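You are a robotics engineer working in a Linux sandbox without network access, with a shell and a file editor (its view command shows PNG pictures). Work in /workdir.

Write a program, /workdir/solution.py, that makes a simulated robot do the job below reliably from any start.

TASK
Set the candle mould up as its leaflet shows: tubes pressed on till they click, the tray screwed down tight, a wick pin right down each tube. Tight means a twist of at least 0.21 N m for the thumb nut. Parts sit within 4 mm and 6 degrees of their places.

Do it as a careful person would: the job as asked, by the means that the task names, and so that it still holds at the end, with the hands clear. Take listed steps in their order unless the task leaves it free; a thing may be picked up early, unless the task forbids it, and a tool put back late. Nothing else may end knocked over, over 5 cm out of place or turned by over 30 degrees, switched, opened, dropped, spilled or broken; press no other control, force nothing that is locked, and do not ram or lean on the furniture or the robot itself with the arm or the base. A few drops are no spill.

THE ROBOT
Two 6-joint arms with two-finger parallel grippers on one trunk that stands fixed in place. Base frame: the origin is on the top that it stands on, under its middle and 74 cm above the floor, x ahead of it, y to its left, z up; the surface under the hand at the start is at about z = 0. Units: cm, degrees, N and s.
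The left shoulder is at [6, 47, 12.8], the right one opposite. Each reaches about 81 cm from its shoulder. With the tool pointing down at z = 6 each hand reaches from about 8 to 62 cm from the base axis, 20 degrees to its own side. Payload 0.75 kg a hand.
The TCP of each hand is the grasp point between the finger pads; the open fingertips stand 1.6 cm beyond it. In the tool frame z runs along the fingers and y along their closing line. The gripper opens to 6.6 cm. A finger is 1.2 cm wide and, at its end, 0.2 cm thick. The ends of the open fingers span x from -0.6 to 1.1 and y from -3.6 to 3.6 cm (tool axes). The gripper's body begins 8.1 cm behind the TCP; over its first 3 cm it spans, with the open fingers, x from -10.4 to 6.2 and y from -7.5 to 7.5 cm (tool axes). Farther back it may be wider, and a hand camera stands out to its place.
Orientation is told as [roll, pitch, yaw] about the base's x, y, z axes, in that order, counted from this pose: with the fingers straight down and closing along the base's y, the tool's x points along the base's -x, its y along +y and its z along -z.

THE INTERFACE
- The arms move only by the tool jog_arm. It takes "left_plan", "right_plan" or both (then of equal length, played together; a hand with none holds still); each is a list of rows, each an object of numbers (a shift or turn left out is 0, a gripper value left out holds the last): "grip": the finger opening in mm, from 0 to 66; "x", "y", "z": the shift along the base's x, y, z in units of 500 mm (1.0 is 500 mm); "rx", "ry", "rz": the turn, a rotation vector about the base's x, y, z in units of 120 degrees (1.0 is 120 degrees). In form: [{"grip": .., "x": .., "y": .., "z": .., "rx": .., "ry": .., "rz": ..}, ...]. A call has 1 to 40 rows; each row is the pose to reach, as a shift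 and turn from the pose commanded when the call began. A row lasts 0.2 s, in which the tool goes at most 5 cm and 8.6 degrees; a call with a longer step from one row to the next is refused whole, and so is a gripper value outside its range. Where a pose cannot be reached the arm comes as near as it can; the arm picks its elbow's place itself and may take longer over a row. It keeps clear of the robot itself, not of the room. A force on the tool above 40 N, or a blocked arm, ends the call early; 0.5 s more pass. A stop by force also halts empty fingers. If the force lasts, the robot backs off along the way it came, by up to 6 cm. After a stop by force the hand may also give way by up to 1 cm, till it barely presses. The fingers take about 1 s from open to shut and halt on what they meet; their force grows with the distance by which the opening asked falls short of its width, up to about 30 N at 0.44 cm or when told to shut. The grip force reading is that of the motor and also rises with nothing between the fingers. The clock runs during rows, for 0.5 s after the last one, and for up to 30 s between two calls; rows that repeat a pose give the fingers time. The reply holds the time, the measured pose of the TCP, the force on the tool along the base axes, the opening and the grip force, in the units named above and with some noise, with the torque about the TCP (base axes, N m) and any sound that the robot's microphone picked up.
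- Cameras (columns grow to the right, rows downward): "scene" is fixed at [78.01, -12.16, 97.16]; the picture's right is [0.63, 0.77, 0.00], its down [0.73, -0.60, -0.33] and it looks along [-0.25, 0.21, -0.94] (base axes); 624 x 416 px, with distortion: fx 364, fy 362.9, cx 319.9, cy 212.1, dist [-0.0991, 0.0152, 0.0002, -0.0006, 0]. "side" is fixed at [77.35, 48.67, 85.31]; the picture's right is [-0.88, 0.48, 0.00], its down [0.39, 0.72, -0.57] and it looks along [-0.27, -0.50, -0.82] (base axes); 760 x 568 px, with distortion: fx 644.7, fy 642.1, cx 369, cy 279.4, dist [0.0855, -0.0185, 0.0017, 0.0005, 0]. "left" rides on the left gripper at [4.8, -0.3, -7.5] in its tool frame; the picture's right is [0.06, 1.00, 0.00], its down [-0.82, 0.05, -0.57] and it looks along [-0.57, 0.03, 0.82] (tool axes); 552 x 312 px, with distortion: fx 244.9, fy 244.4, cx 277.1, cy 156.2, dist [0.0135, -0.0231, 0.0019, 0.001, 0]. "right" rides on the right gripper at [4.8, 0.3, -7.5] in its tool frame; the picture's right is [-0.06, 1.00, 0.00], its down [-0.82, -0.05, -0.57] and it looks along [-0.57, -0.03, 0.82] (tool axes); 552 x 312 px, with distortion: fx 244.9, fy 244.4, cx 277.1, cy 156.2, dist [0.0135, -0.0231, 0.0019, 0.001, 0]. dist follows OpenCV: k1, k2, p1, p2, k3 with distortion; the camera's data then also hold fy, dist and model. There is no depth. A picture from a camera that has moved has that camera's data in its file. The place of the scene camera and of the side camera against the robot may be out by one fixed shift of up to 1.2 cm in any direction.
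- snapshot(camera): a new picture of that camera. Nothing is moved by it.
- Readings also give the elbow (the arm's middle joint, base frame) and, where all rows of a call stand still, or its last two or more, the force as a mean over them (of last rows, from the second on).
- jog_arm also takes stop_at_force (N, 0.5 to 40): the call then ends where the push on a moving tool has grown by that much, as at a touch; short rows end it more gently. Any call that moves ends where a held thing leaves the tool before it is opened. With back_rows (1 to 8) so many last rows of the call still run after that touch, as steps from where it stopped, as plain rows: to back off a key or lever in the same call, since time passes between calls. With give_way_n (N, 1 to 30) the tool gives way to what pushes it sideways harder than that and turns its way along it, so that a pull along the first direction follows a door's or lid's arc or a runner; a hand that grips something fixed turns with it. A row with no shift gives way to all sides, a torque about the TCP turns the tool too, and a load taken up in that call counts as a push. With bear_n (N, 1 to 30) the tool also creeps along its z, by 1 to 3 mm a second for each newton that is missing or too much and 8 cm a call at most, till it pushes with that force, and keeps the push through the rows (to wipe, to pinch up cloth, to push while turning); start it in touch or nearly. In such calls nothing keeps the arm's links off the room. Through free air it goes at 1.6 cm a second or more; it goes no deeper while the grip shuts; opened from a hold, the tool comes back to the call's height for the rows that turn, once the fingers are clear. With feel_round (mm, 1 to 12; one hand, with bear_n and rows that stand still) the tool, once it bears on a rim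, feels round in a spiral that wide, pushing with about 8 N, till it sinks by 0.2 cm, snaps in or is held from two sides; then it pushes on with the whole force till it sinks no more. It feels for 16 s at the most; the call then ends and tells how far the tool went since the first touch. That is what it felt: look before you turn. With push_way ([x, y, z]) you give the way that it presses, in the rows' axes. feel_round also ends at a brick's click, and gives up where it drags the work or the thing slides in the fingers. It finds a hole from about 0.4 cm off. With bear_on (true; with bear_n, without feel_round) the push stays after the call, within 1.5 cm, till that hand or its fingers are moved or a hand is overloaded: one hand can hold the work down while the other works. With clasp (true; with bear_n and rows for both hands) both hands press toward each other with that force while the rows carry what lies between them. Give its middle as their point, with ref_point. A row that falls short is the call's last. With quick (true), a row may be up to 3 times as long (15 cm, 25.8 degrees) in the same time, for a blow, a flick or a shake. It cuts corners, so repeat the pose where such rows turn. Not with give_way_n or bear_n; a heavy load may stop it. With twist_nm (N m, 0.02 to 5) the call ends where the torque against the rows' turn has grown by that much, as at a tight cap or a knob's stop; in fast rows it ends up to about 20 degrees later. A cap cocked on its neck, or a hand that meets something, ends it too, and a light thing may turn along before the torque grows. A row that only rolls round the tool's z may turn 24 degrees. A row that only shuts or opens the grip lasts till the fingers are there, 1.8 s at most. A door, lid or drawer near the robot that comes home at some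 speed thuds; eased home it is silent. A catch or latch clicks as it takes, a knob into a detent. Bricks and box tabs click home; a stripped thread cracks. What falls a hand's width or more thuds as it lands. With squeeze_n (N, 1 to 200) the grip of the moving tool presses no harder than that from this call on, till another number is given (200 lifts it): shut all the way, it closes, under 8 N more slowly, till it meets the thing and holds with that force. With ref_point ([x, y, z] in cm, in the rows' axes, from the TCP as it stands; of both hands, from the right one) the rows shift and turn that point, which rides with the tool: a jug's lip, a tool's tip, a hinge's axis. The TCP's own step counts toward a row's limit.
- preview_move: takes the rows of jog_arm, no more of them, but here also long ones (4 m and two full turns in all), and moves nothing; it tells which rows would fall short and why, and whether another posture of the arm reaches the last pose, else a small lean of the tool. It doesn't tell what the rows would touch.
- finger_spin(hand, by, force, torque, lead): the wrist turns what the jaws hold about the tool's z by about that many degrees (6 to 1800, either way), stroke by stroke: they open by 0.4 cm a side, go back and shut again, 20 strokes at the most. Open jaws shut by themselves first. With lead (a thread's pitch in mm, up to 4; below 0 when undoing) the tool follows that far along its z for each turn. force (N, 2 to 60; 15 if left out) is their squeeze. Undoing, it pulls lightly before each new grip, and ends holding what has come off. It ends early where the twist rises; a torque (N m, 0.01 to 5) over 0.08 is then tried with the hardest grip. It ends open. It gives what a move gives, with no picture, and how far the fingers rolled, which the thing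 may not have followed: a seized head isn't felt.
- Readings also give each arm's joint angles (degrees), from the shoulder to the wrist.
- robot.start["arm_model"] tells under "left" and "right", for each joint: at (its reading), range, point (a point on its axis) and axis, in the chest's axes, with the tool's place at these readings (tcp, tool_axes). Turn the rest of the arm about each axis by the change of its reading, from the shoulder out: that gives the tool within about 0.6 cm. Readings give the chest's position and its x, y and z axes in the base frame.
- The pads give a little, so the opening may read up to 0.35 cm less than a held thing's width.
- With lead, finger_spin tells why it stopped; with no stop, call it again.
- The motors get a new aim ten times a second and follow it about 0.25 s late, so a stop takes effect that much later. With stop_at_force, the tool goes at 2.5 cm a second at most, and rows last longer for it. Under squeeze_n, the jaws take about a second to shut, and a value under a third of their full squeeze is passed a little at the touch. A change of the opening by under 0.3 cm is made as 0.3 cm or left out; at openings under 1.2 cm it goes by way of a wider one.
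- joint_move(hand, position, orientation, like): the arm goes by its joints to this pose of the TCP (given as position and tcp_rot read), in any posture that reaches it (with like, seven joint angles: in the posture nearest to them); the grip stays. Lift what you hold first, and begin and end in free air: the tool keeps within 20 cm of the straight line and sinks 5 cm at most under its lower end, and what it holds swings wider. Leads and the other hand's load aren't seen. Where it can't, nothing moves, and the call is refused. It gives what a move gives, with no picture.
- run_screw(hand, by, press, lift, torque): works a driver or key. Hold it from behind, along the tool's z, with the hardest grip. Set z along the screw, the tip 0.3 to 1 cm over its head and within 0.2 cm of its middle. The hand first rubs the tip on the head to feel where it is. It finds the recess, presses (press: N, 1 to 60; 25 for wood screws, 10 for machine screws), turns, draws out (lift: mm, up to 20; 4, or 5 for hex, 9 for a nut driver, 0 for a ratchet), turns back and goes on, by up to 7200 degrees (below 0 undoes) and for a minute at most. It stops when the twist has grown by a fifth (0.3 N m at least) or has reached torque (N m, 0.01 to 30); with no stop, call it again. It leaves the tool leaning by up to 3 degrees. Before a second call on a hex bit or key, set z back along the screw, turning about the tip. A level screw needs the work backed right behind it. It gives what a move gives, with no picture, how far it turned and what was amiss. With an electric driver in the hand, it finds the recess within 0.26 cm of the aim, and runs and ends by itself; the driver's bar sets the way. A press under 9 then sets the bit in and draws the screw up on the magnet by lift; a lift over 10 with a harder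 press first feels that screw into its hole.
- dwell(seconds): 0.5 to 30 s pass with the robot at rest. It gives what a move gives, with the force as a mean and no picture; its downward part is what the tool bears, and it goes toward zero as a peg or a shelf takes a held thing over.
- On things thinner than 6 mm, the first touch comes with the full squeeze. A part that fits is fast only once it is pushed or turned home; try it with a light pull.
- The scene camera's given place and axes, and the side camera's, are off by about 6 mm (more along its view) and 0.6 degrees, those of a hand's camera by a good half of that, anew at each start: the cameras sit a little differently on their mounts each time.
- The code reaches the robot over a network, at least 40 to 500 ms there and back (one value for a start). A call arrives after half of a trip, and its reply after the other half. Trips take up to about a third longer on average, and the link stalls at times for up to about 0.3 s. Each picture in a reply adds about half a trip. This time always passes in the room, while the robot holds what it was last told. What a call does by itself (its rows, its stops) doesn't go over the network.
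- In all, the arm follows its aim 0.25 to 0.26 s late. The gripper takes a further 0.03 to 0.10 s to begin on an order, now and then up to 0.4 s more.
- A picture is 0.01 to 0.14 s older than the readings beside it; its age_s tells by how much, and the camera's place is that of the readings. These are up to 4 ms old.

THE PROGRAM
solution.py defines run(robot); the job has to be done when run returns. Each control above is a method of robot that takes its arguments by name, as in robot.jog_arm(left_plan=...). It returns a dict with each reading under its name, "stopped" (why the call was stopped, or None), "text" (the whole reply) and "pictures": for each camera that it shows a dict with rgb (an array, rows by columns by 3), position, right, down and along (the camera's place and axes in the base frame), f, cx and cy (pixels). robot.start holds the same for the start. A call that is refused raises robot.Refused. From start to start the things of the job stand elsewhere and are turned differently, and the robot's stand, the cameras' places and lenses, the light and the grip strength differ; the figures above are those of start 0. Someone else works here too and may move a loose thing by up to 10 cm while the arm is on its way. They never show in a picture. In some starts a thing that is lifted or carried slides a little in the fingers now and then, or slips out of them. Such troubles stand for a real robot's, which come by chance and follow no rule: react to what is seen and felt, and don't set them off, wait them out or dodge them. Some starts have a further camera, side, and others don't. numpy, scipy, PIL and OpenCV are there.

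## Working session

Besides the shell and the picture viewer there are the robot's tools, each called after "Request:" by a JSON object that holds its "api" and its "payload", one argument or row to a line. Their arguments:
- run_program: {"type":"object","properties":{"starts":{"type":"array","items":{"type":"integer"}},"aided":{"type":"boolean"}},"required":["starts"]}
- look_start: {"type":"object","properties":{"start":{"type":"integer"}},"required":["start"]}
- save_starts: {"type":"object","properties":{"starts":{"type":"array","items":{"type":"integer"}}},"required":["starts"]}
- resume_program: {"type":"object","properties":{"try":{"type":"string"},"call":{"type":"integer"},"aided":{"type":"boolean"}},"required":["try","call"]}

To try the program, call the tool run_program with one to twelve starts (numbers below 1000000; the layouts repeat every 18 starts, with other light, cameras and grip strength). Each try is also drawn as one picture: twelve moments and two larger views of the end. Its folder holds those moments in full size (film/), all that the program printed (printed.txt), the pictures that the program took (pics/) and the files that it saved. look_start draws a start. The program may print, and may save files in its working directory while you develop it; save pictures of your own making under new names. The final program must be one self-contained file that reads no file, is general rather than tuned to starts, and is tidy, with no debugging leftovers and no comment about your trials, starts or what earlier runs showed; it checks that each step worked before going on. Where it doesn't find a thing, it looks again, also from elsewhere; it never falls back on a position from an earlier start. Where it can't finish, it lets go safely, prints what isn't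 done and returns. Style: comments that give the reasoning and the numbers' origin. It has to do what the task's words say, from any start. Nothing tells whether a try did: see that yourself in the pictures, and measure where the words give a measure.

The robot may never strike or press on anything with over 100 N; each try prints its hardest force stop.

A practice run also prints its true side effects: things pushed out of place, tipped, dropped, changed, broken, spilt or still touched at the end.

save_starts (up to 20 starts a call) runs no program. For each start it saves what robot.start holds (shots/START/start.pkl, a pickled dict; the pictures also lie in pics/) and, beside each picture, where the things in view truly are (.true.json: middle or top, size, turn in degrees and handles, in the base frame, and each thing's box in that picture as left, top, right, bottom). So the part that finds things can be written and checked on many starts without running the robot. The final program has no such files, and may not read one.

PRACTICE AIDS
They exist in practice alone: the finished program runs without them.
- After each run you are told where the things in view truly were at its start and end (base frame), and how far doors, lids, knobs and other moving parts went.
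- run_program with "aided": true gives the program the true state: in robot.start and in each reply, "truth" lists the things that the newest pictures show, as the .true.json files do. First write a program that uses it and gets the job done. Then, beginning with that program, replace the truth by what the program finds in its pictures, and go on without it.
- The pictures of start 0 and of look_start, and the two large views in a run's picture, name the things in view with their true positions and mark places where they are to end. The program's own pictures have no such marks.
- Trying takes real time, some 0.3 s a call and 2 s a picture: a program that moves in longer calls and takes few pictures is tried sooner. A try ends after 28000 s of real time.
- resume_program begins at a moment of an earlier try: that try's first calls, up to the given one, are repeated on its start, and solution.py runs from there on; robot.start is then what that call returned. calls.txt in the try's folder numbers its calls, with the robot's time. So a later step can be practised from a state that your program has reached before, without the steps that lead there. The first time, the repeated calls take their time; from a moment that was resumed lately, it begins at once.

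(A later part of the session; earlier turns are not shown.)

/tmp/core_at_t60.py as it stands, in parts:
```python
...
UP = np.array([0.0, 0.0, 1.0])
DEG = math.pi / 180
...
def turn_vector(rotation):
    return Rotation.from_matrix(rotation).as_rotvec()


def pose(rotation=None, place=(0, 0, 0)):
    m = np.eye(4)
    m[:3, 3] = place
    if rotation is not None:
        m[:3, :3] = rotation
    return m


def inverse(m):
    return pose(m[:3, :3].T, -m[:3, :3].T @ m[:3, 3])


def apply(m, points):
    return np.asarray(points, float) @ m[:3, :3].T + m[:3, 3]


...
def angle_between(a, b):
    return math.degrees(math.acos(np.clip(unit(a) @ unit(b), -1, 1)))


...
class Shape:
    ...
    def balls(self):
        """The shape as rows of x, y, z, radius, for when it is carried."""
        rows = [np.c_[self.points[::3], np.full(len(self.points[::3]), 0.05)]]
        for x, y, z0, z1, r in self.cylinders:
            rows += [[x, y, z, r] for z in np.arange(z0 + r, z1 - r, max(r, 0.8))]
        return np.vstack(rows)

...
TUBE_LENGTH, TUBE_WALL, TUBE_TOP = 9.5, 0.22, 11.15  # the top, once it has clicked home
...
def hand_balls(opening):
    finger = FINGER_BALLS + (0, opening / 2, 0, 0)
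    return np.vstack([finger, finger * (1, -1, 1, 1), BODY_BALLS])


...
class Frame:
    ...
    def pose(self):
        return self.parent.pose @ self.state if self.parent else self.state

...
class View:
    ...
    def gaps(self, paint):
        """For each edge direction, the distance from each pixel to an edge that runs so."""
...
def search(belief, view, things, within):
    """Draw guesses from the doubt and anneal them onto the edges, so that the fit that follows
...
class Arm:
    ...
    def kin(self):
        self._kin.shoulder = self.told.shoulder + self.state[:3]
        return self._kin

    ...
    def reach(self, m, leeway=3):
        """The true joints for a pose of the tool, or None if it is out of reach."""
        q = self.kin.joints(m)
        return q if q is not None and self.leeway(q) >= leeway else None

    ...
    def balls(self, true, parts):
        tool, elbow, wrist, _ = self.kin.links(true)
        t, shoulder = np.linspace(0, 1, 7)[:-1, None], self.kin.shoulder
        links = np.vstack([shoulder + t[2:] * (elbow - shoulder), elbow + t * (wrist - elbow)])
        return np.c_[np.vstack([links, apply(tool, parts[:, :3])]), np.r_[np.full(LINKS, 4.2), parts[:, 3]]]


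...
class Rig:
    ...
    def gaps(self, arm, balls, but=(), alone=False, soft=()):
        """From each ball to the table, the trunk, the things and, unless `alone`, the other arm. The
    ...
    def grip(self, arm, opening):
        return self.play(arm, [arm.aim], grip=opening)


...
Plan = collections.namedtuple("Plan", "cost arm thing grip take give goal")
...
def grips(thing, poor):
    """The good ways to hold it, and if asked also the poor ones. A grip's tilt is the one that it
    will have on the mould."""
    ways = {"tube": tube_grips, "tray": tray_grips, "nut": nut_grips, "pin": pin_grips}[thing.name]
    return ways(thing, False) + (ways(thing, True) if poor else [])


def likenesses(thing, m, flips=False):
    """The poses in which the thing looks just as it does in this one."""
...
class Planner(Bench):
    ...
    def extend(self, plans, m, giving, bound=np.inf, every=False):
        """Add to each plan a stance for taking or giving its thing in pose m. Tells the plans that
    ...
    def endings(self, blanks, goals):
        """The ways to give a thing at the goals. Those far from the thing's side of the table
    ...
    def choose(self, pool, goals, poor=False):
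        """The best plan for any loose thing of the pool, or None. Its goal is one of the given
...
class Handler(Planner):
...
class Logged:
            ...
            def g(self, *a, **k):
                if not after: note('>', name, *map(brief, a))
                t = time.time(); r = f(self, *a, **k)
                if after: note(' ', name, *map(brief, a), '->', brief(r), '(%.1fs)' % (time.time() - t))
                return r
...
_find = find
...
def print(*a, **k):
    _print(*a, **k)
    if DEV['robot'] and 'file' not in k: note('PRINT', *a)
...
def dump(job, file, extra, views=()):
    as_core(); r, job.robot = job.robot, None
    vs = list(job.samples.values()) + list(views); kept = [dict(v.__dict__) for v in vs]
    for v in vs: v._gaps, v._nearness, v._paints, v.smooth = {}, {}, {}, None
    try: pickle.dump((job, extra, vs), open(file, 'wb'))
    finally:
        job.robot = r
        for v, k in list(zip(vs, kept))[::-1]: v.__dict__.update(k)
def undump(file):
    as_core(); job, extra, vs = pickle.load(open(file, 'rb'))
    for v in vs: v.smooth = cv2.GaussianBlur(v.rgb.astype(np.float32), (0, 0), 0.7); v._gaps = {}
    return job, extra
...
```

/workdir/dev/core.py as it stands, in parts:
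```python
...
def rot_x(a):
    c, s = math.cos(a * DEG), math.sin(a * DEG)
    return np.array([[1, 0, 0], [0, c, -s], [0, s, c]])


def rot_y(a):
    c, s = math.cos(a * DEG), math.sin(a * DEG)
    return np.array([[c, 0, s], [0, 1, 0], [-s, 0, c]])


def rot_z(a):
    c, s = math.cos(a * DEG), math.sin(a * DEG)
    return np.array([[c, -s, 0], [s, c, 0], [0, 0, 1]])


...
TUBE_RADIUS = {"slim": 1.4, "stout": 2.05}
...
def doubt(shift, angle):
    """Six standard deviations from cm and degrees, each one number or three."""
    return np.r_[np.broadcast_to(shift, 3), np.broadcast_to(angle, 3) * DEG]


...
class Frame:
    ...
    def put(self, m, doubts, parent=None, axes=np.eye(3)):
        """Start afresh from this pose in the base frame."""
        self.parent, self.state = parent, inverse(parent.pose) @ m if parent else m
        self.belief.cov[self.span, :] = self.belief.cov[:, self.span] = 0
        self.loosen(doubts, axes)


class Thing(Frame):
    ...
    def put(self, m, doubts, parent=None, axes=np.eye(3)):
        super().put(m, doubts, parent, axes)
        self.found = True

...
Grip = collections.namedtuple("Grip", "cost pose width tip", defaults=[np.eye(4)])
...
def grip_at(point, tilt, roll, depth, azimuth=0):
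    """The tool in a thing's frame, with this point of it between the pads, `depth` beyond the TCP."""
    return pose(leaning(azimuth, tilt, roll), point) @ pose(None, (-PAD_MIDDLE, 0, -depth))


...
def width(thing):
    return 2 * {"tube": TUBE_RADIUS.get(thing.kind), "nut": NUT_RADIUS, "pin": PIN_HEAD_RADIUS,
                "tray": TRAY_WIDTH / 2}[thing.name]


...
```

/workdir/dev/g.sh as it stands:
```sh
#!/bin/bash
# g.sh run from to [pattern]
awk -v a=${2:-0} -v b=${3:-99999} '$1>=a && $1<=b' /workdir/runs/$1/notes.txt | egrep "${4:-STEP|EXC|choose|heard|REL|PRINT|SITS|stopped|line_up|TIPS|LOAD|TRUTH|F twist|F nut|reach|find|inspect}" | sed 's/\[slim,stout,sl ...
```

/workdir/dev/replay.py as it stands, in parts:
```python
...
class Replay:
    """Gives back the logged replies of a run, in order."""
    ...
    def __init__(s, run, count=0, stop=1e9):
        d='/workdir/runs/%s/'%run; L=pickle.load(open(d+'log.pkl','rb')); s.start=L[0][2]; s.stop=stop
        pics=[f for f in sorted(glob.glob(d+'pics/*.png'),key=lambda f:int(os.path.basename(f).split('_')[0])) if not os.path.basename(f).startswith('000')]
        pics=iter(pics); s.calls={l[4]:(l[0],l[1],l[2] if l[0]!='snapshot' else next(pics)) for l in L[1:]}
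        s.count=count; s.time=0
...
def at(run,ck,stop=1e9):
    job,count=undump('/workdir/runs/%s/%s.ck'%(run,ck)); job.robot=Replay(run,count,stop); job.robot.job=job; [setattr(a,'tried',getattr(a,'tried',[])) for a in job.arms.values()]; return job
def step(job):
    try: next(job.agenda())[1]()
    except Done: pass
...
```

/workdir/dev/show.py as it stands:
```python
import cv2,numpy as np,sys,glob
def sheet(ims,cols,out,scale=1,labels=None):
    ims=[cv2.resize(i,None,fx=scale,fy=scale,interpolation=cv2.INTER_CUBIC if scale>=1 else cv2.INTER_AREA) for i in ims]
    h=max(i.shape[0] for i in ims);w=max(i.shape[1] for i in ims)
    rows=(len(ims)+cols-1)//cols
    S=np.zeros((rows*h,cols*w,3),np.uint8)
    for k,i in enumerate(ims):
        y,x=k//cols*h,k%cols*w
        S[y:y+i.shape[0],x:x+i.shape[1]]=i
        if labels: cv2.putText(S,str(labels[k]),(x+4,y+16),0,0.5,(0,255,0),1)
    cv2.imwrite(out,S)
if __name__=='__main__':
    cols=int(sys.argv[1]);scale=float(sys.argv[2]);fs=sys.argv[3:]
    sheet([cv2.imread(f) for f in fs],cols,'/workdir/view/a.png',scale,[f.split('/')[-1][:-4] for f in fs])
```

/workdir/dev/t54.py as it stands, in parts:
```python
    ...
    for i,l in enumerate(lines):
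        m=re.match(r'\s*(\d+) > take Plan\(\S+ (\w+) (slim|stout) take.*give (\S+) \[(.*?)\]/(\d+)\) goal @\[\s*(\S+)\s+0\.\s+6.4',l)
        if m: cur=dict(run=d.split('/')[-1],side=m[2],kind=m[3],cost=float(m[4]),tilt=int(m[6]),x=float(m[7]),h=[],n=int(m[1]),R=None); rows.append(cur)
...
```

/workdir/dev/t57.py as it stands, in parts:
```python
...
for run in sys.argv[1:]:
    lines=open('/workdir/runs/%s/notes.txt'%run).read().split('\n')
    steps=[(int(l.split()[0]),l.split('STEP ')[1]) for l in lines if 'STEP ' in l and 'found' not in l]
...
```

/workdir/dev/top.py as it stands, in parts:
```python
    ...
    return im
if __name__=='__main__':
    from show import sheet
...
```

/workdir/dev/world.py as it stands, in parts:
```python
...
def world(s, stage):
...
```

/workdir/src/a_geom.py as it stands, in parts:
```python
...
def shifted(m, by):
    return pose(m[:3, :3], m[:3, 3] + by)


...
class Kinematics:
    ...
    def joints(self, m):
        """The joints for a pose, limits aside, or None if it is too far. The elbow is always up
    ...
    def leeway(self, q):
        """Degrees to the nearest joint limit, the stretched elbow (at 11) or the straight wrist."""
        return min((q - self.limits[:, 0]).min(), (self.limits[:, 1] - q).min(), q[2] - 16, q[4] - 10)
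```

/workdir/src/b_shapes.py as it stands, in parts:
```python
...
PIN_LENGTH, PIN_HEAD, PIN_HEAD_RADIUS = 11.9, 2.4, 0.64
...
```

View /workdir/view/a.png

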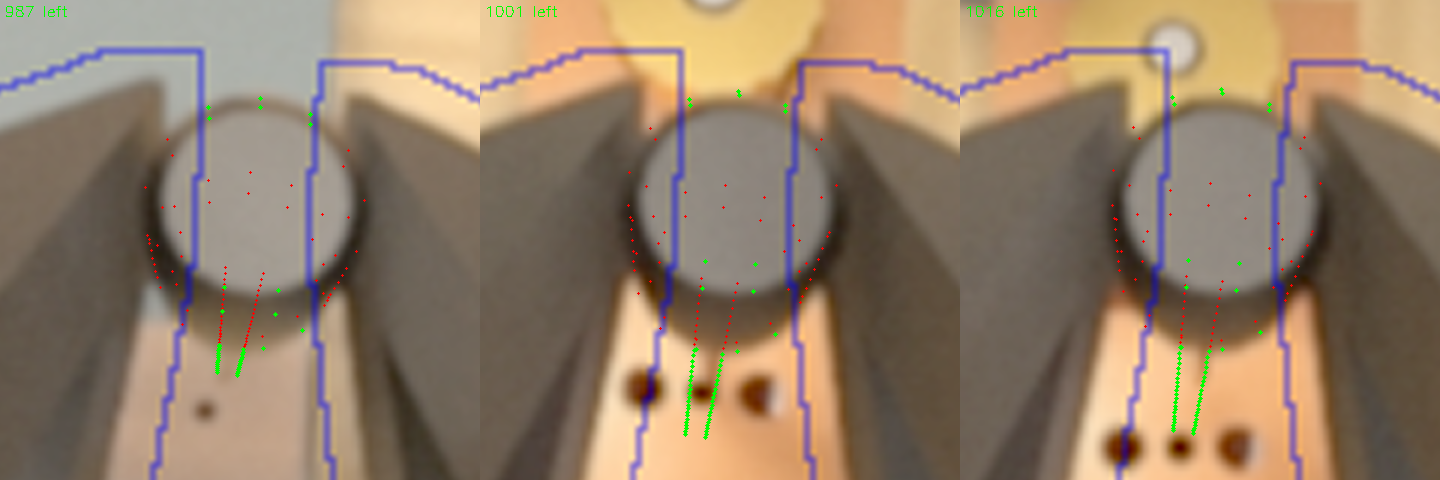

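```bash
cd /workdir; cat > dev/t63.py <<'E'
import re,sys,glob,numpy as np
for f in sorted(glob.glob('/workdir/runs/04[1346]*/notes.txt')):
    out=[]; cur=None
    for l in open(f):
        n=l.split()[0] if l.split() else ''
        if 'STEP' in l:
            if cur and cur[1:]: out.append(' '.join(cur))
            cur=['c'+n+':'] if 'wick' in l else None
        elif cur is not None:
            m=re.search(r'LOAD pin slid (\S+) moved \[(.*?)\] \[(.*?)\]',l)
            if m:
                a=float(m.group(3).split()[1])
                if abs(a)>1.5: cur.append('%+.0f'%a)
            elif 'height pin' in l:
                h=float(l.split('->')[1].split()[0]); cur.append('in' if h<9.05 else 'X')
            elif 'PRINT' in l: cur.append('T')
    if cur and cur[1:]: out.append(' '.join(cur))
    print(f.split('/')[3],' | '.join(out))
E
python3 dev/t63.py | cut -c1-260
```

```text
041_start40 
041_start42 c916: in | c1000: in | c1057: in | c1124: +2 -2 in T
041_start48 c790: X in | c911: +2 X X +3 in +2 +3 | c1043: in | c1099: in T
041_start50 
041_start51 c853: in | c921: in | c989: X X in | c1117: in T
041_start52 c1017: +2 X in | c1114: X in | c1203: -3 in | c1272: X X in -2 T
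043_start38 c779: +4 -3 X in +4 | c920: in | c990: in | c1052: in T
043_start53 c1021: +5 -7 in | c1120: in | c1206: in | c1304: -3 +2 X +2 X -2 X +2 in T
043_start58 c1161: in | c1233: in | c1294: in | c1348: in +2 T
043_start62 c1018: +2 in -2 | c1087: X in | c1157: in | c1202: in T
043_start67 c870: in | c924: -2 X X in | c1031: in | c1089: in T
043_start68 c831: -4 +4 in | c895: in | c945: in | c999: X in -2 T
044_start55 c761: X in | c846: in | c899: in | c963: in +2 T
044_start64 
044_start65 c946: in | c1023: X -2 in T | c1129: +3 -2 in | c1176: in | c1253: +3 in T
044_start71 c814: -4 +2 in | c903: in | c956: in -2 | c1044: X +2 in -2 T
044_start76 c1053: in | c1122: in | c1181: in | c1238: in T
044_start85 c829: in | c882: in | c931: in | c997: in T
046_start60 
046_start73 c862: in | c919: in | c964: in | c1022: +2 -2 in T
046_start80 c967: -3 +2 X X +2 X -2 X +3 X X +3 X X T T -3 | c1202: +3 X X X T T | c1319: -6 X X X T T | c1479: -3 X -2 X X X X X +2 X T T | c1773: +2 X X X X X X in | c2001: +2 X X X X X -2 X X T T +4 | c2217: +2 in -2 | c2264: X X in | c2348: -5 X X T T +2 |
046_start82 c1095: -2 in | c1157: in | c1227: in | c1278: in T
046_start86 c970: -5 in T | c1041: X in -2 | c1127: in T | c1183: -3 +3 in | c1240: in T | c1308: -3 in | c1378: T | c1468: T | c1559: T | c1649: T | c1739: T | c1829: T T
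046_start94 
```

```bash
cd /workdir; W=200 dev/g.sh 046_start80 967 1210 'choose .*Plan|TIPS|PRINT|stopped|line_up' | cut -c1-170 | head -36; cd dev; python3 t61.py 046_start80 c0967 1075 0 2>&1 | head -24
```

```text
 972 choose [pin,pin,pin,pin] [@[-7.9 0. -9.4],@[-2.8 0. -9.4],@[ 2.8 0. -9.4],@[ 7.9 0. -9.4]] True -> Plan(5.4 left pin take 0.1 [54.01 22.97 12.75]/60 give 4.3 [54.26 
 972 choose [pin,pin,pin,pin] -> Plan(5.4 left pin take 0.1 [54.01 22.97 12.75]/60 give 4.3 [54.26 -5.52 13.68]/60) goal @[-7.9 0. -9.4] (22.7s)
1010 line_up left [right,left] @[-7.9 0. -9.4] -> 0.03 (16.3s)
1010 TIPS [ 0.01 -0.2 9.89] tilt [-0.12 0.36]
1013 TIPS [-0.12 -0.26 9.68] tilt [0.38 0.3 ]
1031 line_up left [right,left] @[-7.9 0. -9.4] -> 0.08 (14.9s)
1031 TIPS [-0.02 -0.19 9.83] tilt [ 0.47 -0.12]
1034 TIPS [-0.02 -0.17 9.51] tilt [-0.32 -0.67]
1055 line_up left [right,left] @[-7.9 0. -9.4] -> 0.03 (20.1s)
1055 TIPS [-0.09 -0.26 9.85] tilt [1.31 0.68]
1058 TIPS [-0.15 -0.26 9.61] tilt [1.19 0.31]
1070 line_up left [right,left] @[-7.9 0. -9.4] -> 0.09 (8.1s)
1070 TIPS [ 0.03 -0.28 9.88] tilt [-0.08 -0.23]
1073 TIPS [ 0.01 -0.29 9.34] tilt [-0.43 -0.51]
1087 line_up left [right,left] @[-7.9 0. -9.4] -> 0.03 (9.8s)
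1087 TIPS [-0.08 -0.22 9.93] tilt [1.56 0.9 ]
1090 TIPS [-0.16 -0.25 9.62] tilt [1.26 0.67]
1108 line_up left [right,left] @[-7.9 0. -9.4] -> 0.08 (15.3s)
1108 TIPS [ 0.05 -0.25 9.88] tilt [0.11 0.24]
1111 TIPS [ 0. -0.31 9.41] tilt [-0.22 0.17]
1149 line_up left [right,left] @[-7.9 0. -9.4] -> 0.03 (45.3s)
1149 TIPS [-0.28 -0.31 9.98] tilt [2.43 1.54]
1152 TIPS [-0.37 -0.25 9.56] tilt [1.94 1.01]
1190 line_up left [right,left] @[-7.9 0. -9.4] -> 0.03 (44.3s)
1190 TIPS [-0.12 -0.21 10. ] tilt [2.25 0.27]
1193 TIPS [-0.21 -0.26 9.62] tilt [ 2.31 -0.05]
1194 PRINT Trouble: the pin doesn't go into its place
1194 PRINT Trouble: out of the left arm's reach
1208 choose [pin,pin,pin,pin] [@[-7.9 0. -9.4],@[-2.8 0. -9.4],@[ 2.8 0. -9.4],@[ 7.9 0. -9.4]] True -> Plan(5.4 left pin take 0.1 [37.26 38.63 2.71]/30 give 4.3 [54.33 -
1208 choose [pin,pin,pin,pin] -> Plan(5.4 left pin take 0.1 [37.26 38.63 2.71]/30 give 4.3 [54.33 -5.66 13.65]/61) goal @[-7.9 0. -9.4] (19.9s)
985 left w 52 sup 0.87 eye [22.4  4.8 19.4] tip [21.95 -0.51 -0.14]
996 right w 90 sup 0.67 eye [-20.2  15.3   9.1] tip [-7.96 -0.41  1.38]
997 left w 51 sup 0.80 eye [-2.2  2.3 20.6] tip [-7.96 -0.41  1.38]
1004 right w 99 sup 0.58 eye [-20.3  15.4   9.1] tip [-7.76 -0.25  0.56]
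1005 left w 51 sup 0.75 eye [-2.6  2.3 19.9] tip [-7.76 -0.25  0.56]
1009 right w 100 sup 0.62 eye [-20.3  15.4   9.1] tip [-7.85 -0.2   0.51]
1010 left w 51 sup 0.78 eye [-2.6  2.3 19.8] tip [-7.85 -0.2   0.51]
1012 right w 99 sup 0.63 eye [-20.3  15.3   9.1] tip [-7.98 -0.26  0.3 ]
1013 left w 50 sup 0.83 eye [-2.6  2.2 19.6] tip [-7.98 -0.26  0.3 ]
1019 right w 40 sup 0.78 eye [-25.2  -9.8   8.3] tip [-8.01 -0.31  0.92]
1020 left w 50 sup 0.83 eye [-2.5  2.3 20.2] tip [-8.01 -0.31  0.92]
1027 right w 44 sup 0.86 eye [-25.2  -9.9   8.6] tip [-7.97 -0.15  0.46]
1028 left w 51 sup 0.82 eye [-2.4  2.3 19.7] tip [-7.97 -0.15  0.46]
1030 right w 44 sup 0.86 eye [-25.2  -9.9   8.6] tip [-7.88 -0.19  0.45]
1031 left w 51 sup 0.79 eye [-2.4  2.3 19.8] tip [-7.88 -0.19  0.45]
1033 right w 44 sup 0.80 eye [-25.2  -9.9   8.7] tip [-7.88 -0.17  0.13]
1034 left w 52 sup 0.80 eye [-2.5  2.2 19.5] tip [-7.88 -0.17  0.13]
1039 right w 55 sup 0.86 eye [-16.3   9.8  16.8] tip [-8.23 -0.39  0.64]
1040 left w 50 sup 0.68 eye [-2.4  2.2 19.8] tip [-8.23 -0.39  0.64]
1047 right w 53 sup 0.79 eye [-16.3   9.8  16.9] tip [-7.98 -0.32  0.55]
1048 left w 49 sup 0.77 eye [-2.4  2.3 19.8] tip [-7.98 -0.32  0.55]
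1054 right w 55 sup 0.73 eye [-16.2   9.8  16.9] tip [-7.95 -0.26  0.47]
1055 left w 50 sup 0.77 eye [-2.4  2.3 19.7] tip [-7.95 -0.26  0.47]
1057 right w 56 sup 0.77 eye [-16.3   9.8  17. ] tip [-8.01 -0.26  0.23]
```

```bash
cd /workdir/dev; cat > t64.py <<'E'
from replay import *
core.note=lambda *a: None
for d in sorted(glob.glob('/workdir/runs/04[346]*')):
    L=[l.split()[0] for l in open(d+'/notes.txt') if 'STEP not all wick' in l]
    out=[]
    for n in L[:1]+L[3:4]:
        try: j,c=undump(d+'/c%04d.ck'%int(n))
        except Exception as e: continue
        s=j.tray.state; sp=j.tray.span
        out.append('tray %s turn %s sd %s foot %s'%(np.round(s[:3,3]-(0,0,TUBE_TOP),2),np.round(turn_vector(s[:3,:3])/DEG,2),np.round(np.sqrt(np.diag(j.belief.cov)[sp][3:5])/DEG,2),np.round(j.foot.pose[:2,2]/DEG,2)))
    if out: print(d[-7:],' || '.join(out))
E
python3 t64.py
```

```text
start38 tray [-0.01 -0.03  0.13] turn [ 0.12 -0.01  0.29] sd [0.15 0.11] foot [-0.   -0.01] || tray [0.04 0.02 0.05] turn [ 0.58  0.02 -0.01] sd [0.04 0.02] foot [-0.01 -0.01]
start53 tray [0.02 0.03 0.13] turn [-0.27  0.11 -0.36] sd [0.14 0.11] foot [ 0.01 -0.01] || tray [0.09 0.08 0.02] turn [-0.32  0.08 -0.41] sd [0.04 0.02] foot [ 0.   -0.01]
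start58 tray [ 0.13 -0.01  0.08] turn [0.26 0.27 0.34] sd [0.16 0.13] foot [-0.01 -0.03] || tray [0.12 0.01 0.03] turn [-0.32  0.34  0.21] sd [0.05 0.02] foot [-0.02 -0.02]
start62 tray [0.12 0.03 0.09] turn [-0.02  0.34  0.47] sd [0.13 0.08] foot [ 0.01 -0.02] || tray [0.14 0.08 0.06] turn [-0.22  0.47  0.26] sd [0.05 0.02] foot [ 0.01 -0.03]
start67 tray [0.11 0.1  0.17] turn [ 0.07  0.06 -0.01] sd [0.16 0.1 ] foot [ 0.   -0.01] || tray [0.   0.12 0.03] turn [-0.52 -0.1   0.05] sd [0.04 0.02] foot [-0.01 -0.01]
start68 tray [0.15 0.17 0.  ] turn [ 0.26  0.3  -0.09] sd [0.14 0.1 ] foot [-0.01 -0.04] || tray [ 0.15  0.1  -0.08] turn [-0.41  0.19  0.07] sd [0.05 0.02] foot [-0.01 -0.05]
start55 tray [ 0.06 -0.    0.12] turn [-0.57 -0.06 -0.52] sd [0.15 0.11] foot [ 0.   -0.01] || tray [0.08 0.   0.13] turn [ 0.07 -0.09 -0.53] sd [0.05 0.02] foot [-0.   -0.01]
start65 tray [-0.04 -0.02  0.15] turn [0.13 0.01 0.02] sd [0.16 0.12] foot [ 0.01 -0.01] || tray [-0.    0.04  0.14] turn [-0.4   0.13  0.04] sd [0.04 0.02] foot [ 0.01 -0.  ]
start71 tray [-0.02  0.04  0.08] turn [-0.22 -0.01 -0.6 ] sd [0.15 0.11] foot [-0. -0.] || tray [0.03 0.07 0.11] turn [-0.04 -0.02 -0.43] sd [0.05 0.03] foot [-0.01  0.  ]
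start76 tray [-0.19  0.07  0.13] turn [ 0.24 -0.02  0.03] sd [0.17 0.11] foot [-0.02 -0.02] || tray [-0.11  0.08  0.15] turn [-0.18  0.01 -0.01] sd [0.05 0.03] foot [-0.02 -0.02]
start85 tray [0.08 0.07 0.11] turn [-0.15  0.19  0.42] sd [0.13 0.09] foot [ 0.01 -0.01] || tray [0.13 0.15 0.07] turn [-0.85  0.17  0.09] sd [0.05 0.03] foot [ 0.01 -0.02]
start73 tray [-0.04 -0.18  0.07] turn [ 0.23 -0.29 -0.68] sd [0.14 0.11] foot [0. 0.] || tray [-0.01 -0.05  0.12] turn [-0.26 -0.2  -0.45] sd [0.06 0.03] foot [0.   0.01]
start80 tray [-0.1   0.18  0.03] turn [-1.08 -0.06  0.33] sd [0.12 0.08] foot [-0.01 -0.03] || tray [-0.14  0.04 -0.  ] turn [-1.38  0.05  0.27] sd [0.03 0.02] foot [-0.01 -0.04]
start82 tray [-0.18  0.1   0.11] turn [-0.27  0.18  0.15] sd [0.16 0.12] foot [ 0.   -0.03] || tray [-0.16  0.12  0.09] turn [-0.26  0.02  0.11] sd [0.05 0.02] foot [-0.01 -0.04]
start86 tray [0.04 0.02 0.08] turn [ 0.47  0.84 -0.14] sd [0.14 0.09] foot [-0.02 -0.03] || tray [0.14 0.11 0.15] turn [ 0.09  0.52 -0.  ] sd [0.05 0.02] foot [-0.02 -0.03]
```

```bash
cd /workdir/dev; cat > t65.py <<'E'
from replay import *
core.note=lambda *a: None
run,n=sys.argv[1],int(sys.argv[2])
j,(views,wanted,region,least)=undump('/workdir/runs/%s/find%04d.pk'%(run,n))
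core._find(j,views,wanted,region,least)
t=wanted[0]; print(t.found, np.round(apply(inverse(j.tray.pose),[t.place,apply(t.pose,(0,0,PIN_LENGTH))]),2))
print([np.round(apply(inverse(j.tray.pose),p.place),2) for p in j.pins if p.found])
goals=[h for h in j.holes if not h.thing]
for hide in (0,1):
  if hide:
    for p in j.pins:
        if p is not t: p.found=False
  blanks=[Plan(g.cost,a,t,g,None,None,None) for a in j.arms.values() for g in grips(t,True)]
  e=j.endings(blanks,goals); print('endings',[(p.arm.side[0],round(p.cost,1),round(angle_between(p.grip.pose[:3,2],-UP))) for p in e[:12]])
  b=j.extend(blanks,t.pose,False,every=True); print('begin',[(p.arm.side[0],round(p.cost,1),round(angle_between(p.grip.pose[:3,2],-UP))) for p in b[:12]])
  print(j.choose(j.pins,goals) and 'plan')
E
python3 t65.py 046_start86 1389; cd ..; python3 dev/show.py 2 0.7 runs/046_start86/o/1389_*.jpg; grep -n "def hand_balls" -A22 src/b_shapes.py;  grep -n "def tray_shape" -A22 src/b_shapes.py; grep -n "^TRAY" src/b_shapes.py
```

```text
True [[-8.98 -0.26  0.35]
 [ 2.8  -1.9   0.86]]
[array([-8.98, -0.26,  0.35]), array([-7.86, -0.  , -9.38]), array([-2.83, -0.  , -9.38]), array([ 2.83,  0.  , -9.38])]
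endings [('l', np.float64(0.0), 10), ('l', np.float64(0.0), 10), ('l', np.float64(0.0), 10), ('l', np.float64(0.0), 10), ('l', np.float64(0.0), 10), ('l', np.float64(0.0), 10), ('l', np.float64(0.4), 10), ('l', np.float64(0.4), 40), ('l', np.float64(0.4), 40), ('l', np.float64(0.5), 10), ('l', np.float64(1.0), 50), ('l', np.float64(1.2), 0)]
begin []
None
endings [('l', np.float64(0.0), 10), ('l', np.float64(0.0), 10), ('l', np.float64(0.0), 10), ('l', np.float64(0.0), 10), ('l', np.float64(0.0), 10), ('l', np.float64(0.0), 10), ('l', np.float64(0.4), 10), ('l', np.float64(0.4), 40), ('l', np.float64(0.4), 40), ('l', np.float64(0.5), 10), ('l', np.float64(1.0), 50), ('l', np.float64(1.2), 0)]
begin [('l', np.float64(2.1), 40), ('l', np.float64(2.4), 40), ('l', np.float64(2.8), 40), ('l', np.float64(3.2), 50), ('l', np.float64(3.3), 60), ('l', np.float64(3.4), 40), ('l', np.float64(3.7), 40), ('l', np.float64(3.7), 50), ('l', np.float64(3.8), 30), ('l', np.float64(3.9), 40), ('l', np.float64(4.1), 30), ('l', np.float64(4.1), 50)]
plan
234:def hand_balls(opening):
235-    finger = FINGER_BALLS + (0, opening / 2, 0, 0)
236-    return np.vstack([finger, finger * (1, -1, 1, 1), BODY_BALLS])
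237-
238-
239-def fingers_shape():
240-    """The edges of the open fingers that their own camera sees: tip, inner and outer outline."""
241-    s = Shape()
242-    for side in (-1, 1):
243-        for a, b in (((0.85, 0.01, 1.61), (0.2, 0, 1.6)), ((-0.2, 0.02, 1.37), (-2.05, 0.54, -3.68)),
244-                     ((0.92, 0.3, 1.35), (1.72, 2.06, -2.67))):
245-            s.line(*(np.array([a, b]) + (0, OPEN / 2, 0)) * (1, side, 1), step=0.15)
246-    return s
247-
248-
249-def finger_outlines(opening):
250-    """Corners of the convex pieces that each finger covers in its own hand's picture."""
251-    tip = [(0.9, 0, 1.6), (-0.14, 0, 1.55), (0.9, 0.25, 1.55), (1.85, 2.3, -3.2), (-2.6, 0.55, -5.7)]
252-    body = [(2.25, 0.9, -3.6), (2.25, 8, -3.6), (-2.6, 0.55, -5.7), (-2.6, 8, -5.7)]
253-    return [(np.array(piece) + (0, opening / 2, 0)) * (1, side, 1)
254-            for side in (-1, 1) for piece in (tip, body)]
157:def tray_shape():
158-    s, w = Shape("copper", grid(np.linspace(-14, 14, 12), (-1.9, 1.9), [TRAY_FLOOR])), TRAY_WIDTH / 2
159-    s.box((-14.6, -w, 0), (14.6, w, TRAY_FLOOR), edges=False)
160-    s.outline(-14.6, 14.6, -w, w, TRAY_FLOOR / 2)
161-    s.outline(-10.03, 10.03, 0.04 - w, w - 0.04, TRAY_HEIGHT)
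162-    for side in (-1, 1):
163-        s.box((-10.07, side * (w - 0.06) - 0.06, 0), (10.07, side * (w - 0.06) + 0.06, TRAY_HEIGHT), False)
164-        s.box((side * 10.01 - 0.06, -w, 0), (side * 10.01 + 0.06, w, TRAY_HEIGHT), False)
165-        s.ring(side * POST_X, 0, TRAY_FLOOR, 0.48)
166-        for x, kind in SEATS:
167-            y, radius = (1.19, 0.6) if kind == "stout" else (0.81, 0.3)
168-            s.ring(x, side * y, TRAY_FLOOR, radius)
169-    for x, _ in SEATS:
170-        s.ring(x, 0, TRAY_FLOOR, 0.2)
171-    return s
172-
173-
174-def nut_shape():
175-    top, waist = NUT_HEIGHT / 2, HUB_HEIGHT - NUT_HEIGHT / 2
176-    s = Shape("brass", np.r_[around(1.05, (waist, top)), around(NUT_RADIUS, [(waist + top) / 2])], 0.4)
177-    s.cylinder(0, 0, -top, waist, HUB_RADIUS, rims=(True, False))
178-    s.cylinder(0, 0, waist, top, NUT_RADIUS)
179-    for z in (-top, top):
121:TRAY_FLOOR, TRAY_WALL, TRAY_HEIGHT, TRAY_WIDTH = 0.12, 0.2, 1.6, 5.4
```

View /workdir/view/a.png

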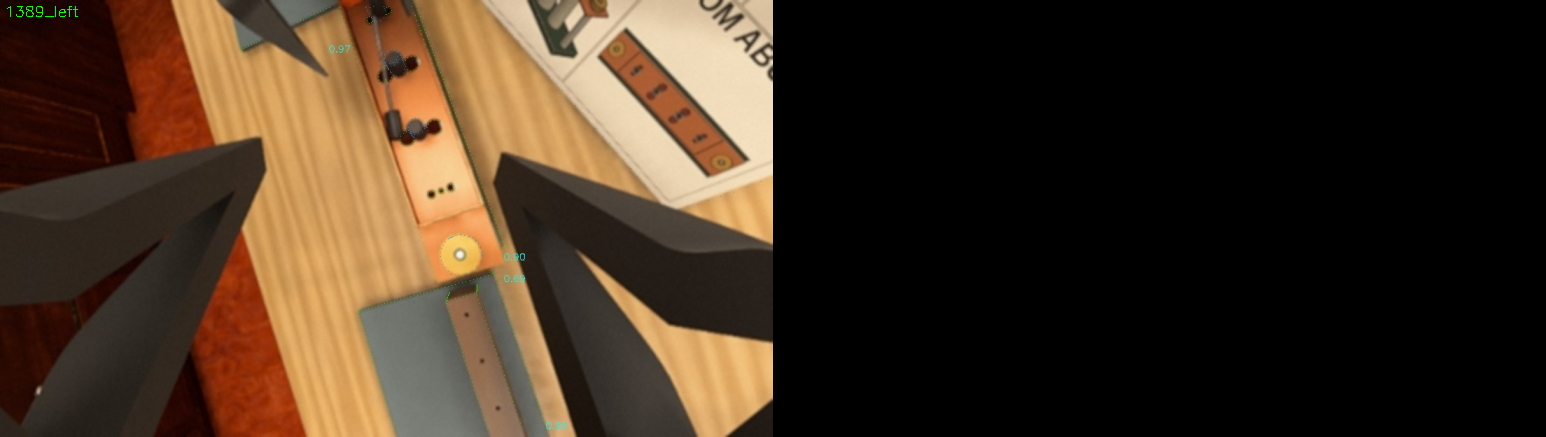

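```bash
cd /workdir/dev; cat /tmp/t60.txt | awk 'NR>22' | cut -c1-150; cat > t66.py <<'E'
from replay import *
import re
core.note=lambda *a: None
class Got(BaseException): pass
def events(run):
    L=[l.strip() for l in open('/workdir/runs/%s/notes.txt'%run)]
    steps=[int(l.split()[0]) for l in L if ' STEP ' in l]; pins=[int(l.split()[0]) for l in L if 'STEP not all wick' in l]
    for a in pins:
        b=min([s for s in steps if s>a]+[99999]); ls=[l for l in L if l.split() and l.split()[0].isdigit() and a<int(l.split()[0])<=b]
        loads={int(l.split()[0]):float(l.split()[4]) for l in ls if 'LOAD pin' in l}
        hs={int(l.split()[0]):(float(l.split('->')[1].split()[0]),float(re.search(r'@\[\s*(\S+)',l).group(1))) for l in ls if 'height pin' in l}
        if hs: yield a,loads,hs
def prep(run):
    out=[]
    for a,loads,hs in events(run):
        first=max(n for n in loads if n<min(hs) and n-1 not in Replay(run).calls or n<min(hs) and Replay(run).calls[n-1][0]!='snapshot')
        j=at(run,'c%04d'%a); _l=Handler.look_at_load
        def lal(s,arm,cams,slid):
            if j.robot.count+1==first: raise Got()
            _l(s,arm,cams,slid)
        Handler.look_at_load=lal
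        try: step(j); print(run,a,'no take')
        except Got:
            r=j.robot; dump(j,'/tmp/pin/%s_%04d.ck'%(run,a),r.count)
        except Exception as e: print(run,a,'EXC',repr(e)[:80])
        Handler.look_at_load=_l
if __name__=='__main__':
    os.makedirs('/tmp/pin',exist_ok=True)
    for run in sys.argv[1:]: prep(run); print(run,flush=True)
E
(OMP_NUM_THREADS=1 python3 t66.py $(cd ../runs; ls -d 046_start86 046_start80 046_start82 046_start73 044_start{55,65,71,76,85} 043*) > /tmp/t66.txt 2>&1 &) ; sleep 240; cat /tmp/t66.txt; ls /tmp/pin | wc -l
```

```text
043_start67 0145 Tl0.42- Fl0.19-[ 48 -11]
043_start67 0214 Fl0.21|[ 54 -19]
043_start67 0217 
043_start67 0220 Tt0.48-
043_start68 0033 Tt0.49- Tl0.42- Tl0.36- Tt0.21-[ 36 -27]
043_start68 0101 Tl0.50- Tt0.46- Tt0.20-[ 36 -27] Fl0.15-[ 48 -20]
043_start68 0146 Tl0.46- Fl0.19-[ 47 -23] Fl0.15|[ 51 -24]
043_start68 0194 
043_start68 0197 Tt0.44-
044_start55 0031 Tl0.65- Tt0.54- Tt0.53- Tl0.47-
044_start55 0075 Tt0.52- Tl0.48- Tt0.34-
044_start55 0125 Tt0.62- Tl0.48-
044_start55 0171 Tl0.49-
044_start64 0035 Tt0.64- Tl0.46- Tl0.37|
044_start64 0095 Tt0.70- Tl0.46- Fl0.20-[ 58 -25]
044_start64 0139 Tl0.48- Fl0.16|[ 49 -34]
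044_start64 0181 Fl0.15|[ 49 -33]
044_start64 0184 Fl0.18-[ 76 -27] Fl0.16-[ 76 -45] Ft0.16-[ 76 -32] Fl0.15-[ 76 -13] Fl0.15-[ 76 -22] Fl0.14-[ 76 -40]
044_start64 0187 Tt0.41- Ft0.15-[ 27 -36]
044_start65 0034 Tl0.57- Tt0.51- Tt0.42- Tl0.34-
044_start65 0048 Tl0.52- Tt0.49- Tt0.44- Tl0.31-[ 55 -35]
044_start65 0094 Tt0.50- Tt0.44- Tl0.30-[ 55 -35]
044_start65 0141 Tt0.49- Tl0.23-[ 55 -35]
044_start65 0214 Tl0.30-[ 55 -35] Fl0.23|[ 47 -26]
044_start65 0217 
044_start65 0220 Tl0.24-[ 55 -36]
044_start65 0223 Fl0.42|[44 13] Ft0.41|[42  3] Ft0.27|[43  8] Fl0.15-[56 10]
044_start65 0226 Tl0.37- Fl0.15-[ 76 -13] Ft0.15-[ 75 -31] Fl0.14-[ 78 -17]
044_start71 0032 Tt0.54- Tl0.52- Tl0.48- Tt0.44| Fl0.20-[ 54 -34] Ft0.14-[ 47 -34]
044_start71 0080 Tl0.62- Tt0.54- Tt0.39|
044_start71 0120 Tl0.62- Tt0.56-
044_start71 0181 Tl0.68-
044_start76 0032 Tl0.50- Tl0.49- Tt0.48| Tt0.40-
043_start38
043_start53
043_start58
043_start62
043_start67
043_start68
044_start55
044_start65
044_start71
044_start76
41
```

```bash
cd /workdir; grep -n "class Kinematics" -A75 src/a_geom.py; grep -n "^FINGER_BALLS" -B3 -A14 src/b_shapes.py; grep -n "def leaning" -A6 src/a_geom.py
```

```text
129:class Kinematics:
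130-    def __init__(self, model, chest):
131-        self.shoulder = np.array(chest) + model["point"][1]
132-        self.sense = round(model["axis"][0][2])  # the left arm's rolling joints are mirrored
133-        self.limits = np.array(model["range"])[REAL_JOINTS]
134-
135-    def links(self, q):
136-        """The tool's pose, the elbow, the wrist and the six joints' axes."""
137-        waist = rot_z(self.sense * q[0])
138-        upper = waist @ rot_y(q[1])
139-        fore = upper @ rot_y(q[2])
140-        rolled = fore @ rot_z(self.sense * q[3])
141-        tool = rolled @ rot_y(q[4]) @ rot_z(self.sense * q[5])
142-        elbow = self.shoulder + upper @ UPPER_ARM
143-        wrist = elbow + fore[:, 2] * FOREARM
144-        axes = (self.sense * UP, waist[:, 1], waist[:, 1], self.sense * fore[:, 2], rolled[:, 1],
145-                self.sense * tool[:, 2])
146-        return pose(tool, wrist + tool[:, 2] * WRIST_TO_TCP), elbow, wrist, axes
147-
148-    def forward(self, q):
149-        return self.links(q)[0]
150-
151-    def joint_twists(self, q):
152-        """6x6: the shift and turn about the origin for a radian of each joint."""
153-        _, elbow, wrist, axes = self.links(q)
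154-        points = np.array([self.shoulder, self.shoulder, elbow, wrist, wrist, wrist])
155-        return np.vstack([np.cross(points, axes).T, np.transpose(axes)])
156-
157-    def joints(self, m):
158-        """The joints for a pose, limits aside, or None if it is too far. The elbow is always up
159-        and the wrist bent forward: so the answer is unique and no path crosses a singularity."""
160-        w = m[:3, 3] - m[:3, 2] * WRIST_TO_TCP - self.shoulder
161-        upper, crook = math.hypot(UPPER_ARM[0], UPPER_ARM[2]), heading(UPPER_ARM[::-2])
162-        cosine = (w @ w - upper ** 2 - FOREARM ** 2) / (2 * upper * FOREARM)
163-        if abs(cosine) > 1:
164-            return None
165-        bend = math.acos(cosine)
166-        rise = (math.atan2(math.hypot(w[0], w[1]), w[2])
167-                - math.atan2(FOREARM * math.sin(bend), upper + FOREARM * cosine))
168-        waist, shoulder, elbow = heading(w), rise / DEG - crook, bend / DEG + crook
169-        n = (rot_z(waist) @ rot_y(shoulder + elbow)).T @ m[:3, :3]
170-        pitch, s = math.acos(max(-1, min(1, n[2, 2]))) / DEG, self.sense
171-        return np.array([s * waist, shoulder, elbow, s * heading(n[:, 2]), pitch,
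172-                         s * heading((-n[2, 0], n[2, 1]))])
173-
174-    def leeway(self, q):
175-        """Degrees to the nearest joint limit, the stretched elbow (at 11) or the straight wrist."""
176-        return min((q - self.limits[:, 0]).min(), (self.limits[:, 1] - q).min(), q[2] - 16, q[4] - 10)
219-OPEN = 6.6
220-# The hand as balls (x, y, z, radius) in the tool's frame, from the sizes given for the gripper
221-# and from side views of it. A finger's y counts outward from its gripping face.
222:FINGER_BALLS = np.array(
223-    [(x, 0.15, 1.45, 0.15) for x in (-0.05, 0.4, 0.8)]
224-    + [(x, 0.3, 0.6, 0.3) for x in (-0.2, 0.3, 0.85)]
225-    + [(-0.4, 0.6, -0.6, 0.55), (0.9, 0.6, -0.6, 0.55), (-0.7, 1, -2, 0.85), (1, 1, -2, 0.85),
226-       (-0.9, 1.45, -3.7, 1.2), (1.4, 1.45, -3.7, 1.2), (-1.2, 1.9, -5.8, 1.6), (1.5, 1.9, -5.8, 1.6)])
227-BODY_BALLS = np.array(
228-    [(x, y, -9.1, 1.4) for x in (-1, 1) for y in np.linspace(-6.4, 6.4, 7)]  # the rail
229-    + [(x, y, z, 1.8) for x, z in ((-8.9, -11.1), (-6.8, -12.1)) for y in (-1.1, 1.1)]  # housing
230-    + [(4.8, 0, -8.9, 1.5), (-4, 0, -13, 1.6)]  # the camera; the housing's bracket
231-    + [(-0.5, 0, -12.5, 3.3), (0, 0, -16, 3.4), (0, 0, -20, 3.8)])  # motor and wrist
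232-
233-
234-def hand_balls(opening):
235-    finger = FINGER_BALLS + (0, opening / 2, 0, 0)
236-    return np.vstack([finger, finger * (1, -1, 1, 1), BODY_BALLS])
123:def leaning(azimuth, tilt, roll=0):
124-    """Tool axes with the fingers `tilt` off straight down, toward `azimuth`. At roll 0 the
125-    camera is on the lower side and looks outward, at roll 180 it is on top and looks down."""
126-    return rot_z(azimuth) @ rot_y(-tilt) @ DOWN @ rot_z(roll)
127-
128-
129-class Kinematics:
```

```bash
cd /workdir/dev; grep -n "^UPPER_ARM\|^FOREARM\|WRIST_TO_TCP =" ../src/a_geom.py; cat > t67.py <<'E'
from replay import *
core.note=lambda *a: None
j,(views,wanted,region,least)=undump('/workdir/runs/046_start60/find0171.pk')
core._find(j,views,wanted,region,least)
t=wanted[0]; print(t.place,t.pose[:3,2]); arm=j.arms['right']; print(arm.kin.shoulder)
res=[]
for g in grips(t,True):
    for m in likenesses(t,t.pose,True):
        T=m@g.pose; q=arm.kin.joints(T)
        if q is not None and T[2,2]<0.1:
            up=[d for d in np.arange(0,8,.5) if arm.reach(shifted(T,d*UP)) is not None]
            gap=j.gaps(arm,arm.balls(q,hand_balls(5.7)),[t],True).min()
            res.append((-arm.leeway(q),round(angle_between(g.pose[:3,2],-UP)),np.round(g.pose[:3,3],1),round(T[2,1],2),np.round(q),max(up+[-1]),round(gap,1)))
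for r in sorted([r for r in res if r[-1]>-1.2],key=lambda r:r[0])[:14]: print(r)
E
python3 t67.py
```

```text
118:UPPER_ARM = np.array([5.955, 0.0, 30.0])
119:FOREARM, WRIST_TO_TCP = 30.0, 19.97
[68.84 -9.15  2.06] [-0.16  0.99 -0.01]
[  5.65 -46.97  12.81]
(np.float64(-14.21482389076769), 75, array([-1. ,  0. ,  4.3]), np.float64(0.71), array([27., 56., 50.,  4., 27., 99.]), np.float64(7.5), np.float64(-0.4))
(np.float64(-14.075934941126746), 75, array([-1.2, -0. ,  3.7]), np.float64(-0.71), array([ 28.,  56.,  50.,   3.,  28., -80.]), np.float64(7.5), np.float64(-0.5))
(np.float64(-13.920488160211534), 65, array([-1.2, -0. ,  3.9]), np.float64(-0.71), array([  24.,   56.,   51.,   31.,   28., -107.]), np.float64(7.5), np.float64(-0.5))
(np.float64(-13.672241934770398), 65, array([-0.9,  0. ,  4.5]), np.float64(0.71), array([24., 56., 51., 31., 28., 72.]), np.float64(7.5), np.float64(-0.5))
(np.float64(-13.085556431780205), 75, array([-1. ,  0. ,  3.1]), np.float64(0.71), array([ 29.,  57.,  48.,   2.,  28., 102.]), np.float64(7.5), np.float64(-0.4))
(np.float64(-12.994210909435111), 65, array([-1.2, -0. ,  2.7]), np.float64(-0.71), array([  26.,   57.,   49.,   28.,   28., -104.]), np.float64(7.5), np.float64(-0.5))
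(np.float64(-12.896833453164035), 75, array([-1.2, -0. ,  2.5]), np.float64(-0.71), array([ 29.,  57.,  48.,   1.,  29., -77.]), np.float64(7.5), np.float64(-0.5))
(np.float64(-12.777367368603137), 65, array([-0.9,  0. ,  3.3]), np.float64(0.71), array([25., 57., 49., 29., 28., 75.]), np.float64(7.5), np.float64(-0.5))
(np.float64(-12.457793450902372), 75, array([-0.4,  0. ,  4.1]), np.float64(0.71), array([27., 57., 48.,  3., 28., 99.]), np.float64(7.5), np.float64(-0.9))
(np.float64(-12.304260634383468), 75, array([-0.6, -0. ,  3.5]), np.float64(-0.71), array([ 28.,  58.,  47.,   3.,  28., -80.]), np.float64(7.5), np.float64(-0.9))
(np.float64(-12.251085488293128), 85, array([-1.1,  0. ,  4.1]), np.float64(0.71), array([ 31.,  58.,  46., -19.,  34., 121.]), np.float64(7.5), np.float64(-0.4))
(np.float64(-12.20261482794777), 65, array([-0.6, -0. ,  3.6]), np.float64(-0.71), array([  25.,   58.,   49.,   30.,   28., -106.]), np.float64(7.5), np.float64(-0.9))
(np.float64(-11.951870590733407), 65, array([-0.3,  0. ,  4.2]), np.float64(0.71), array([24., 58., 48., 30., 29., 73.]), np.float64(7.5), np.float64(-0.9))
(np.float64(-11.655552688632739), 85, array([-1.2, -0. ,  3.5]), np.float64(-0.71), array([ 32.,  58.,  44., -19.,  35., -58.]), np.float64(7.5), np.float64(-0.4))
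```

```bash
cd /workdir; cat /tmp/t66.txt | tail -4; ls /tmp/pin | wc -l; tail -22 /tmp/t60.txt | cut -c1-140; cd dev; cat > t68.py <<'E'
from world import *
import core
core.note=lambda *a: None
j=world(6,-1)
for t in j.tubes: t.found=False
j.tube_board.found=j.tray.found=False
arm=j.arms['right']; base=core.tube_grips
def skewed(tube,poor):
    g=base(tube,poor)
    return g+[Grip(x.cost+3,x.pose,x.width,pose(rot_x(s),(0,0,3.7))@pose(None,(0,0,-3.7))) for tilt in (25,35,45,55) for roll in (0,180) for s in (-SK,SK) for x in [Grip((tilt/60)**2+.4+(roll==0)/2,grip_at((0,0,3.7),tilt,roll,1.15),width(tube))]]*poor
for SK in (0,20,30):
  core.tube_grips=skewed if SK else base
  for t in j.tubes[:2]:
    row=[]
    for off in (0,30,50,70,90):
        best=(0,0)
        for r in range(62,82,2):
            t.put(pose(rot_z(10+off)@rot_y(90),(6+r*math.cos(10*DEG),-47+r*math.sin(10*DEG),TUBE_RADIUS[t.kind])),doubt(.01,.01))
            b=j.extend([Plan(g.cost,arm,t,g,None,None,None) for g in grips(t,True)],t.pose,False)
            if not b: break
            best=(r,b[0].cost)
        row.append('%d:%d(%.0f)'%(off,*best)); t.found=False
    print(SK,t.kind,' '.join(row),flush=True)
E
time python3 t68.py
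```

```text
044_start71
044_start76
044_start85
046_start73
50
046_start82 0080 Tl0.52- Tl0.36| Fl0.18-[ 47 -22]
046_start82 0208 Tl0.41- Fl0.24-[ 47 -22]
046_start82 0353 Tl0.46-
046_start82 0422 Tl0.55- Ft0.18-[ 42 -26]
046_start82 0430 Tl0.44- Tt0.38-
046_start82 0472 Tl0.51-
046_start86 0032 Tt0.40- Tl0.39- Tl0.30-[ 44 -19] Tt0.30-[ 35 -28]
046_start86 0098 Tt0.32-[ 35 -28] Tl0.30-[ 44 -18] Tt0.29-[59 -5] Fl0.16|[57 -4]
046_start86 0143 Tl0.48-
046_start86 0214 Fl0.33|[44 -1] Tt0.32-[ 35 -27] Fl0.16-[42 -4]
046_start86 0217 Ft0.17-[ 77 -30] Ft0.14-[85 -7]
046_start86 0220 Tt0.32-[ 34 -28] Fl0.18-[42 -4]
046_start86 0223 Tt0.42- Fl0.18-[ 42 -55] Ft0.17-[ 55 -56]
046_start94 0033 Tt0.48- Tt0.46| Tl0.44- Tl0.30-[ 59 -22] Fl0.19-[ 62 -24]
046_start94 0072 Tl0.59- Tt0.52- Tl0.45-
046_start94 0114 Tl0.54- Tl0.41-
046_start94 0210 Tl0.40-
046_start94 0252 
046_start94 0255 Fl0.17-[90 -8] Ft0.15-[ 85 -35]
046_start94 0258 
046_start94 0261 Fl0.59|[44 -2] Ft0.47|[45  3] Ft0.39|[45  8] Fl0.31|[62  5] Fl0.15-[61  3]
046_start94 0264 Fl0.18-[ 56 -56] Fl0.18-[ 39 -56] Fl0.15-[ 51 -56] Fl0.15-[ 62 -56]
0 slim 0:80(8) 30:78(10) 50:72(8) 70:66(8) 90:64(19)
0 stout 0:80(8) 30:78(8) 50:76(13) 70:70(9) 90:68(10)
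20 slim 0:80(8) 30:80(14) 50:76(11) 70:72(15) 90:66(19)
20 stout 0:80(8) 30:80(12) 50:78(16) 70:74(13) 90:68(10)
30 slim 0:80(8) 30:78(10) 50:78(12) 70:74(14) 90:68(15)
30 stout 0:80(8) 30:80(14) 50:78(11) 70:76(15) 90:70(12)
real	0m26.755s
user	0m26.288s
sys	0m0.052s
```

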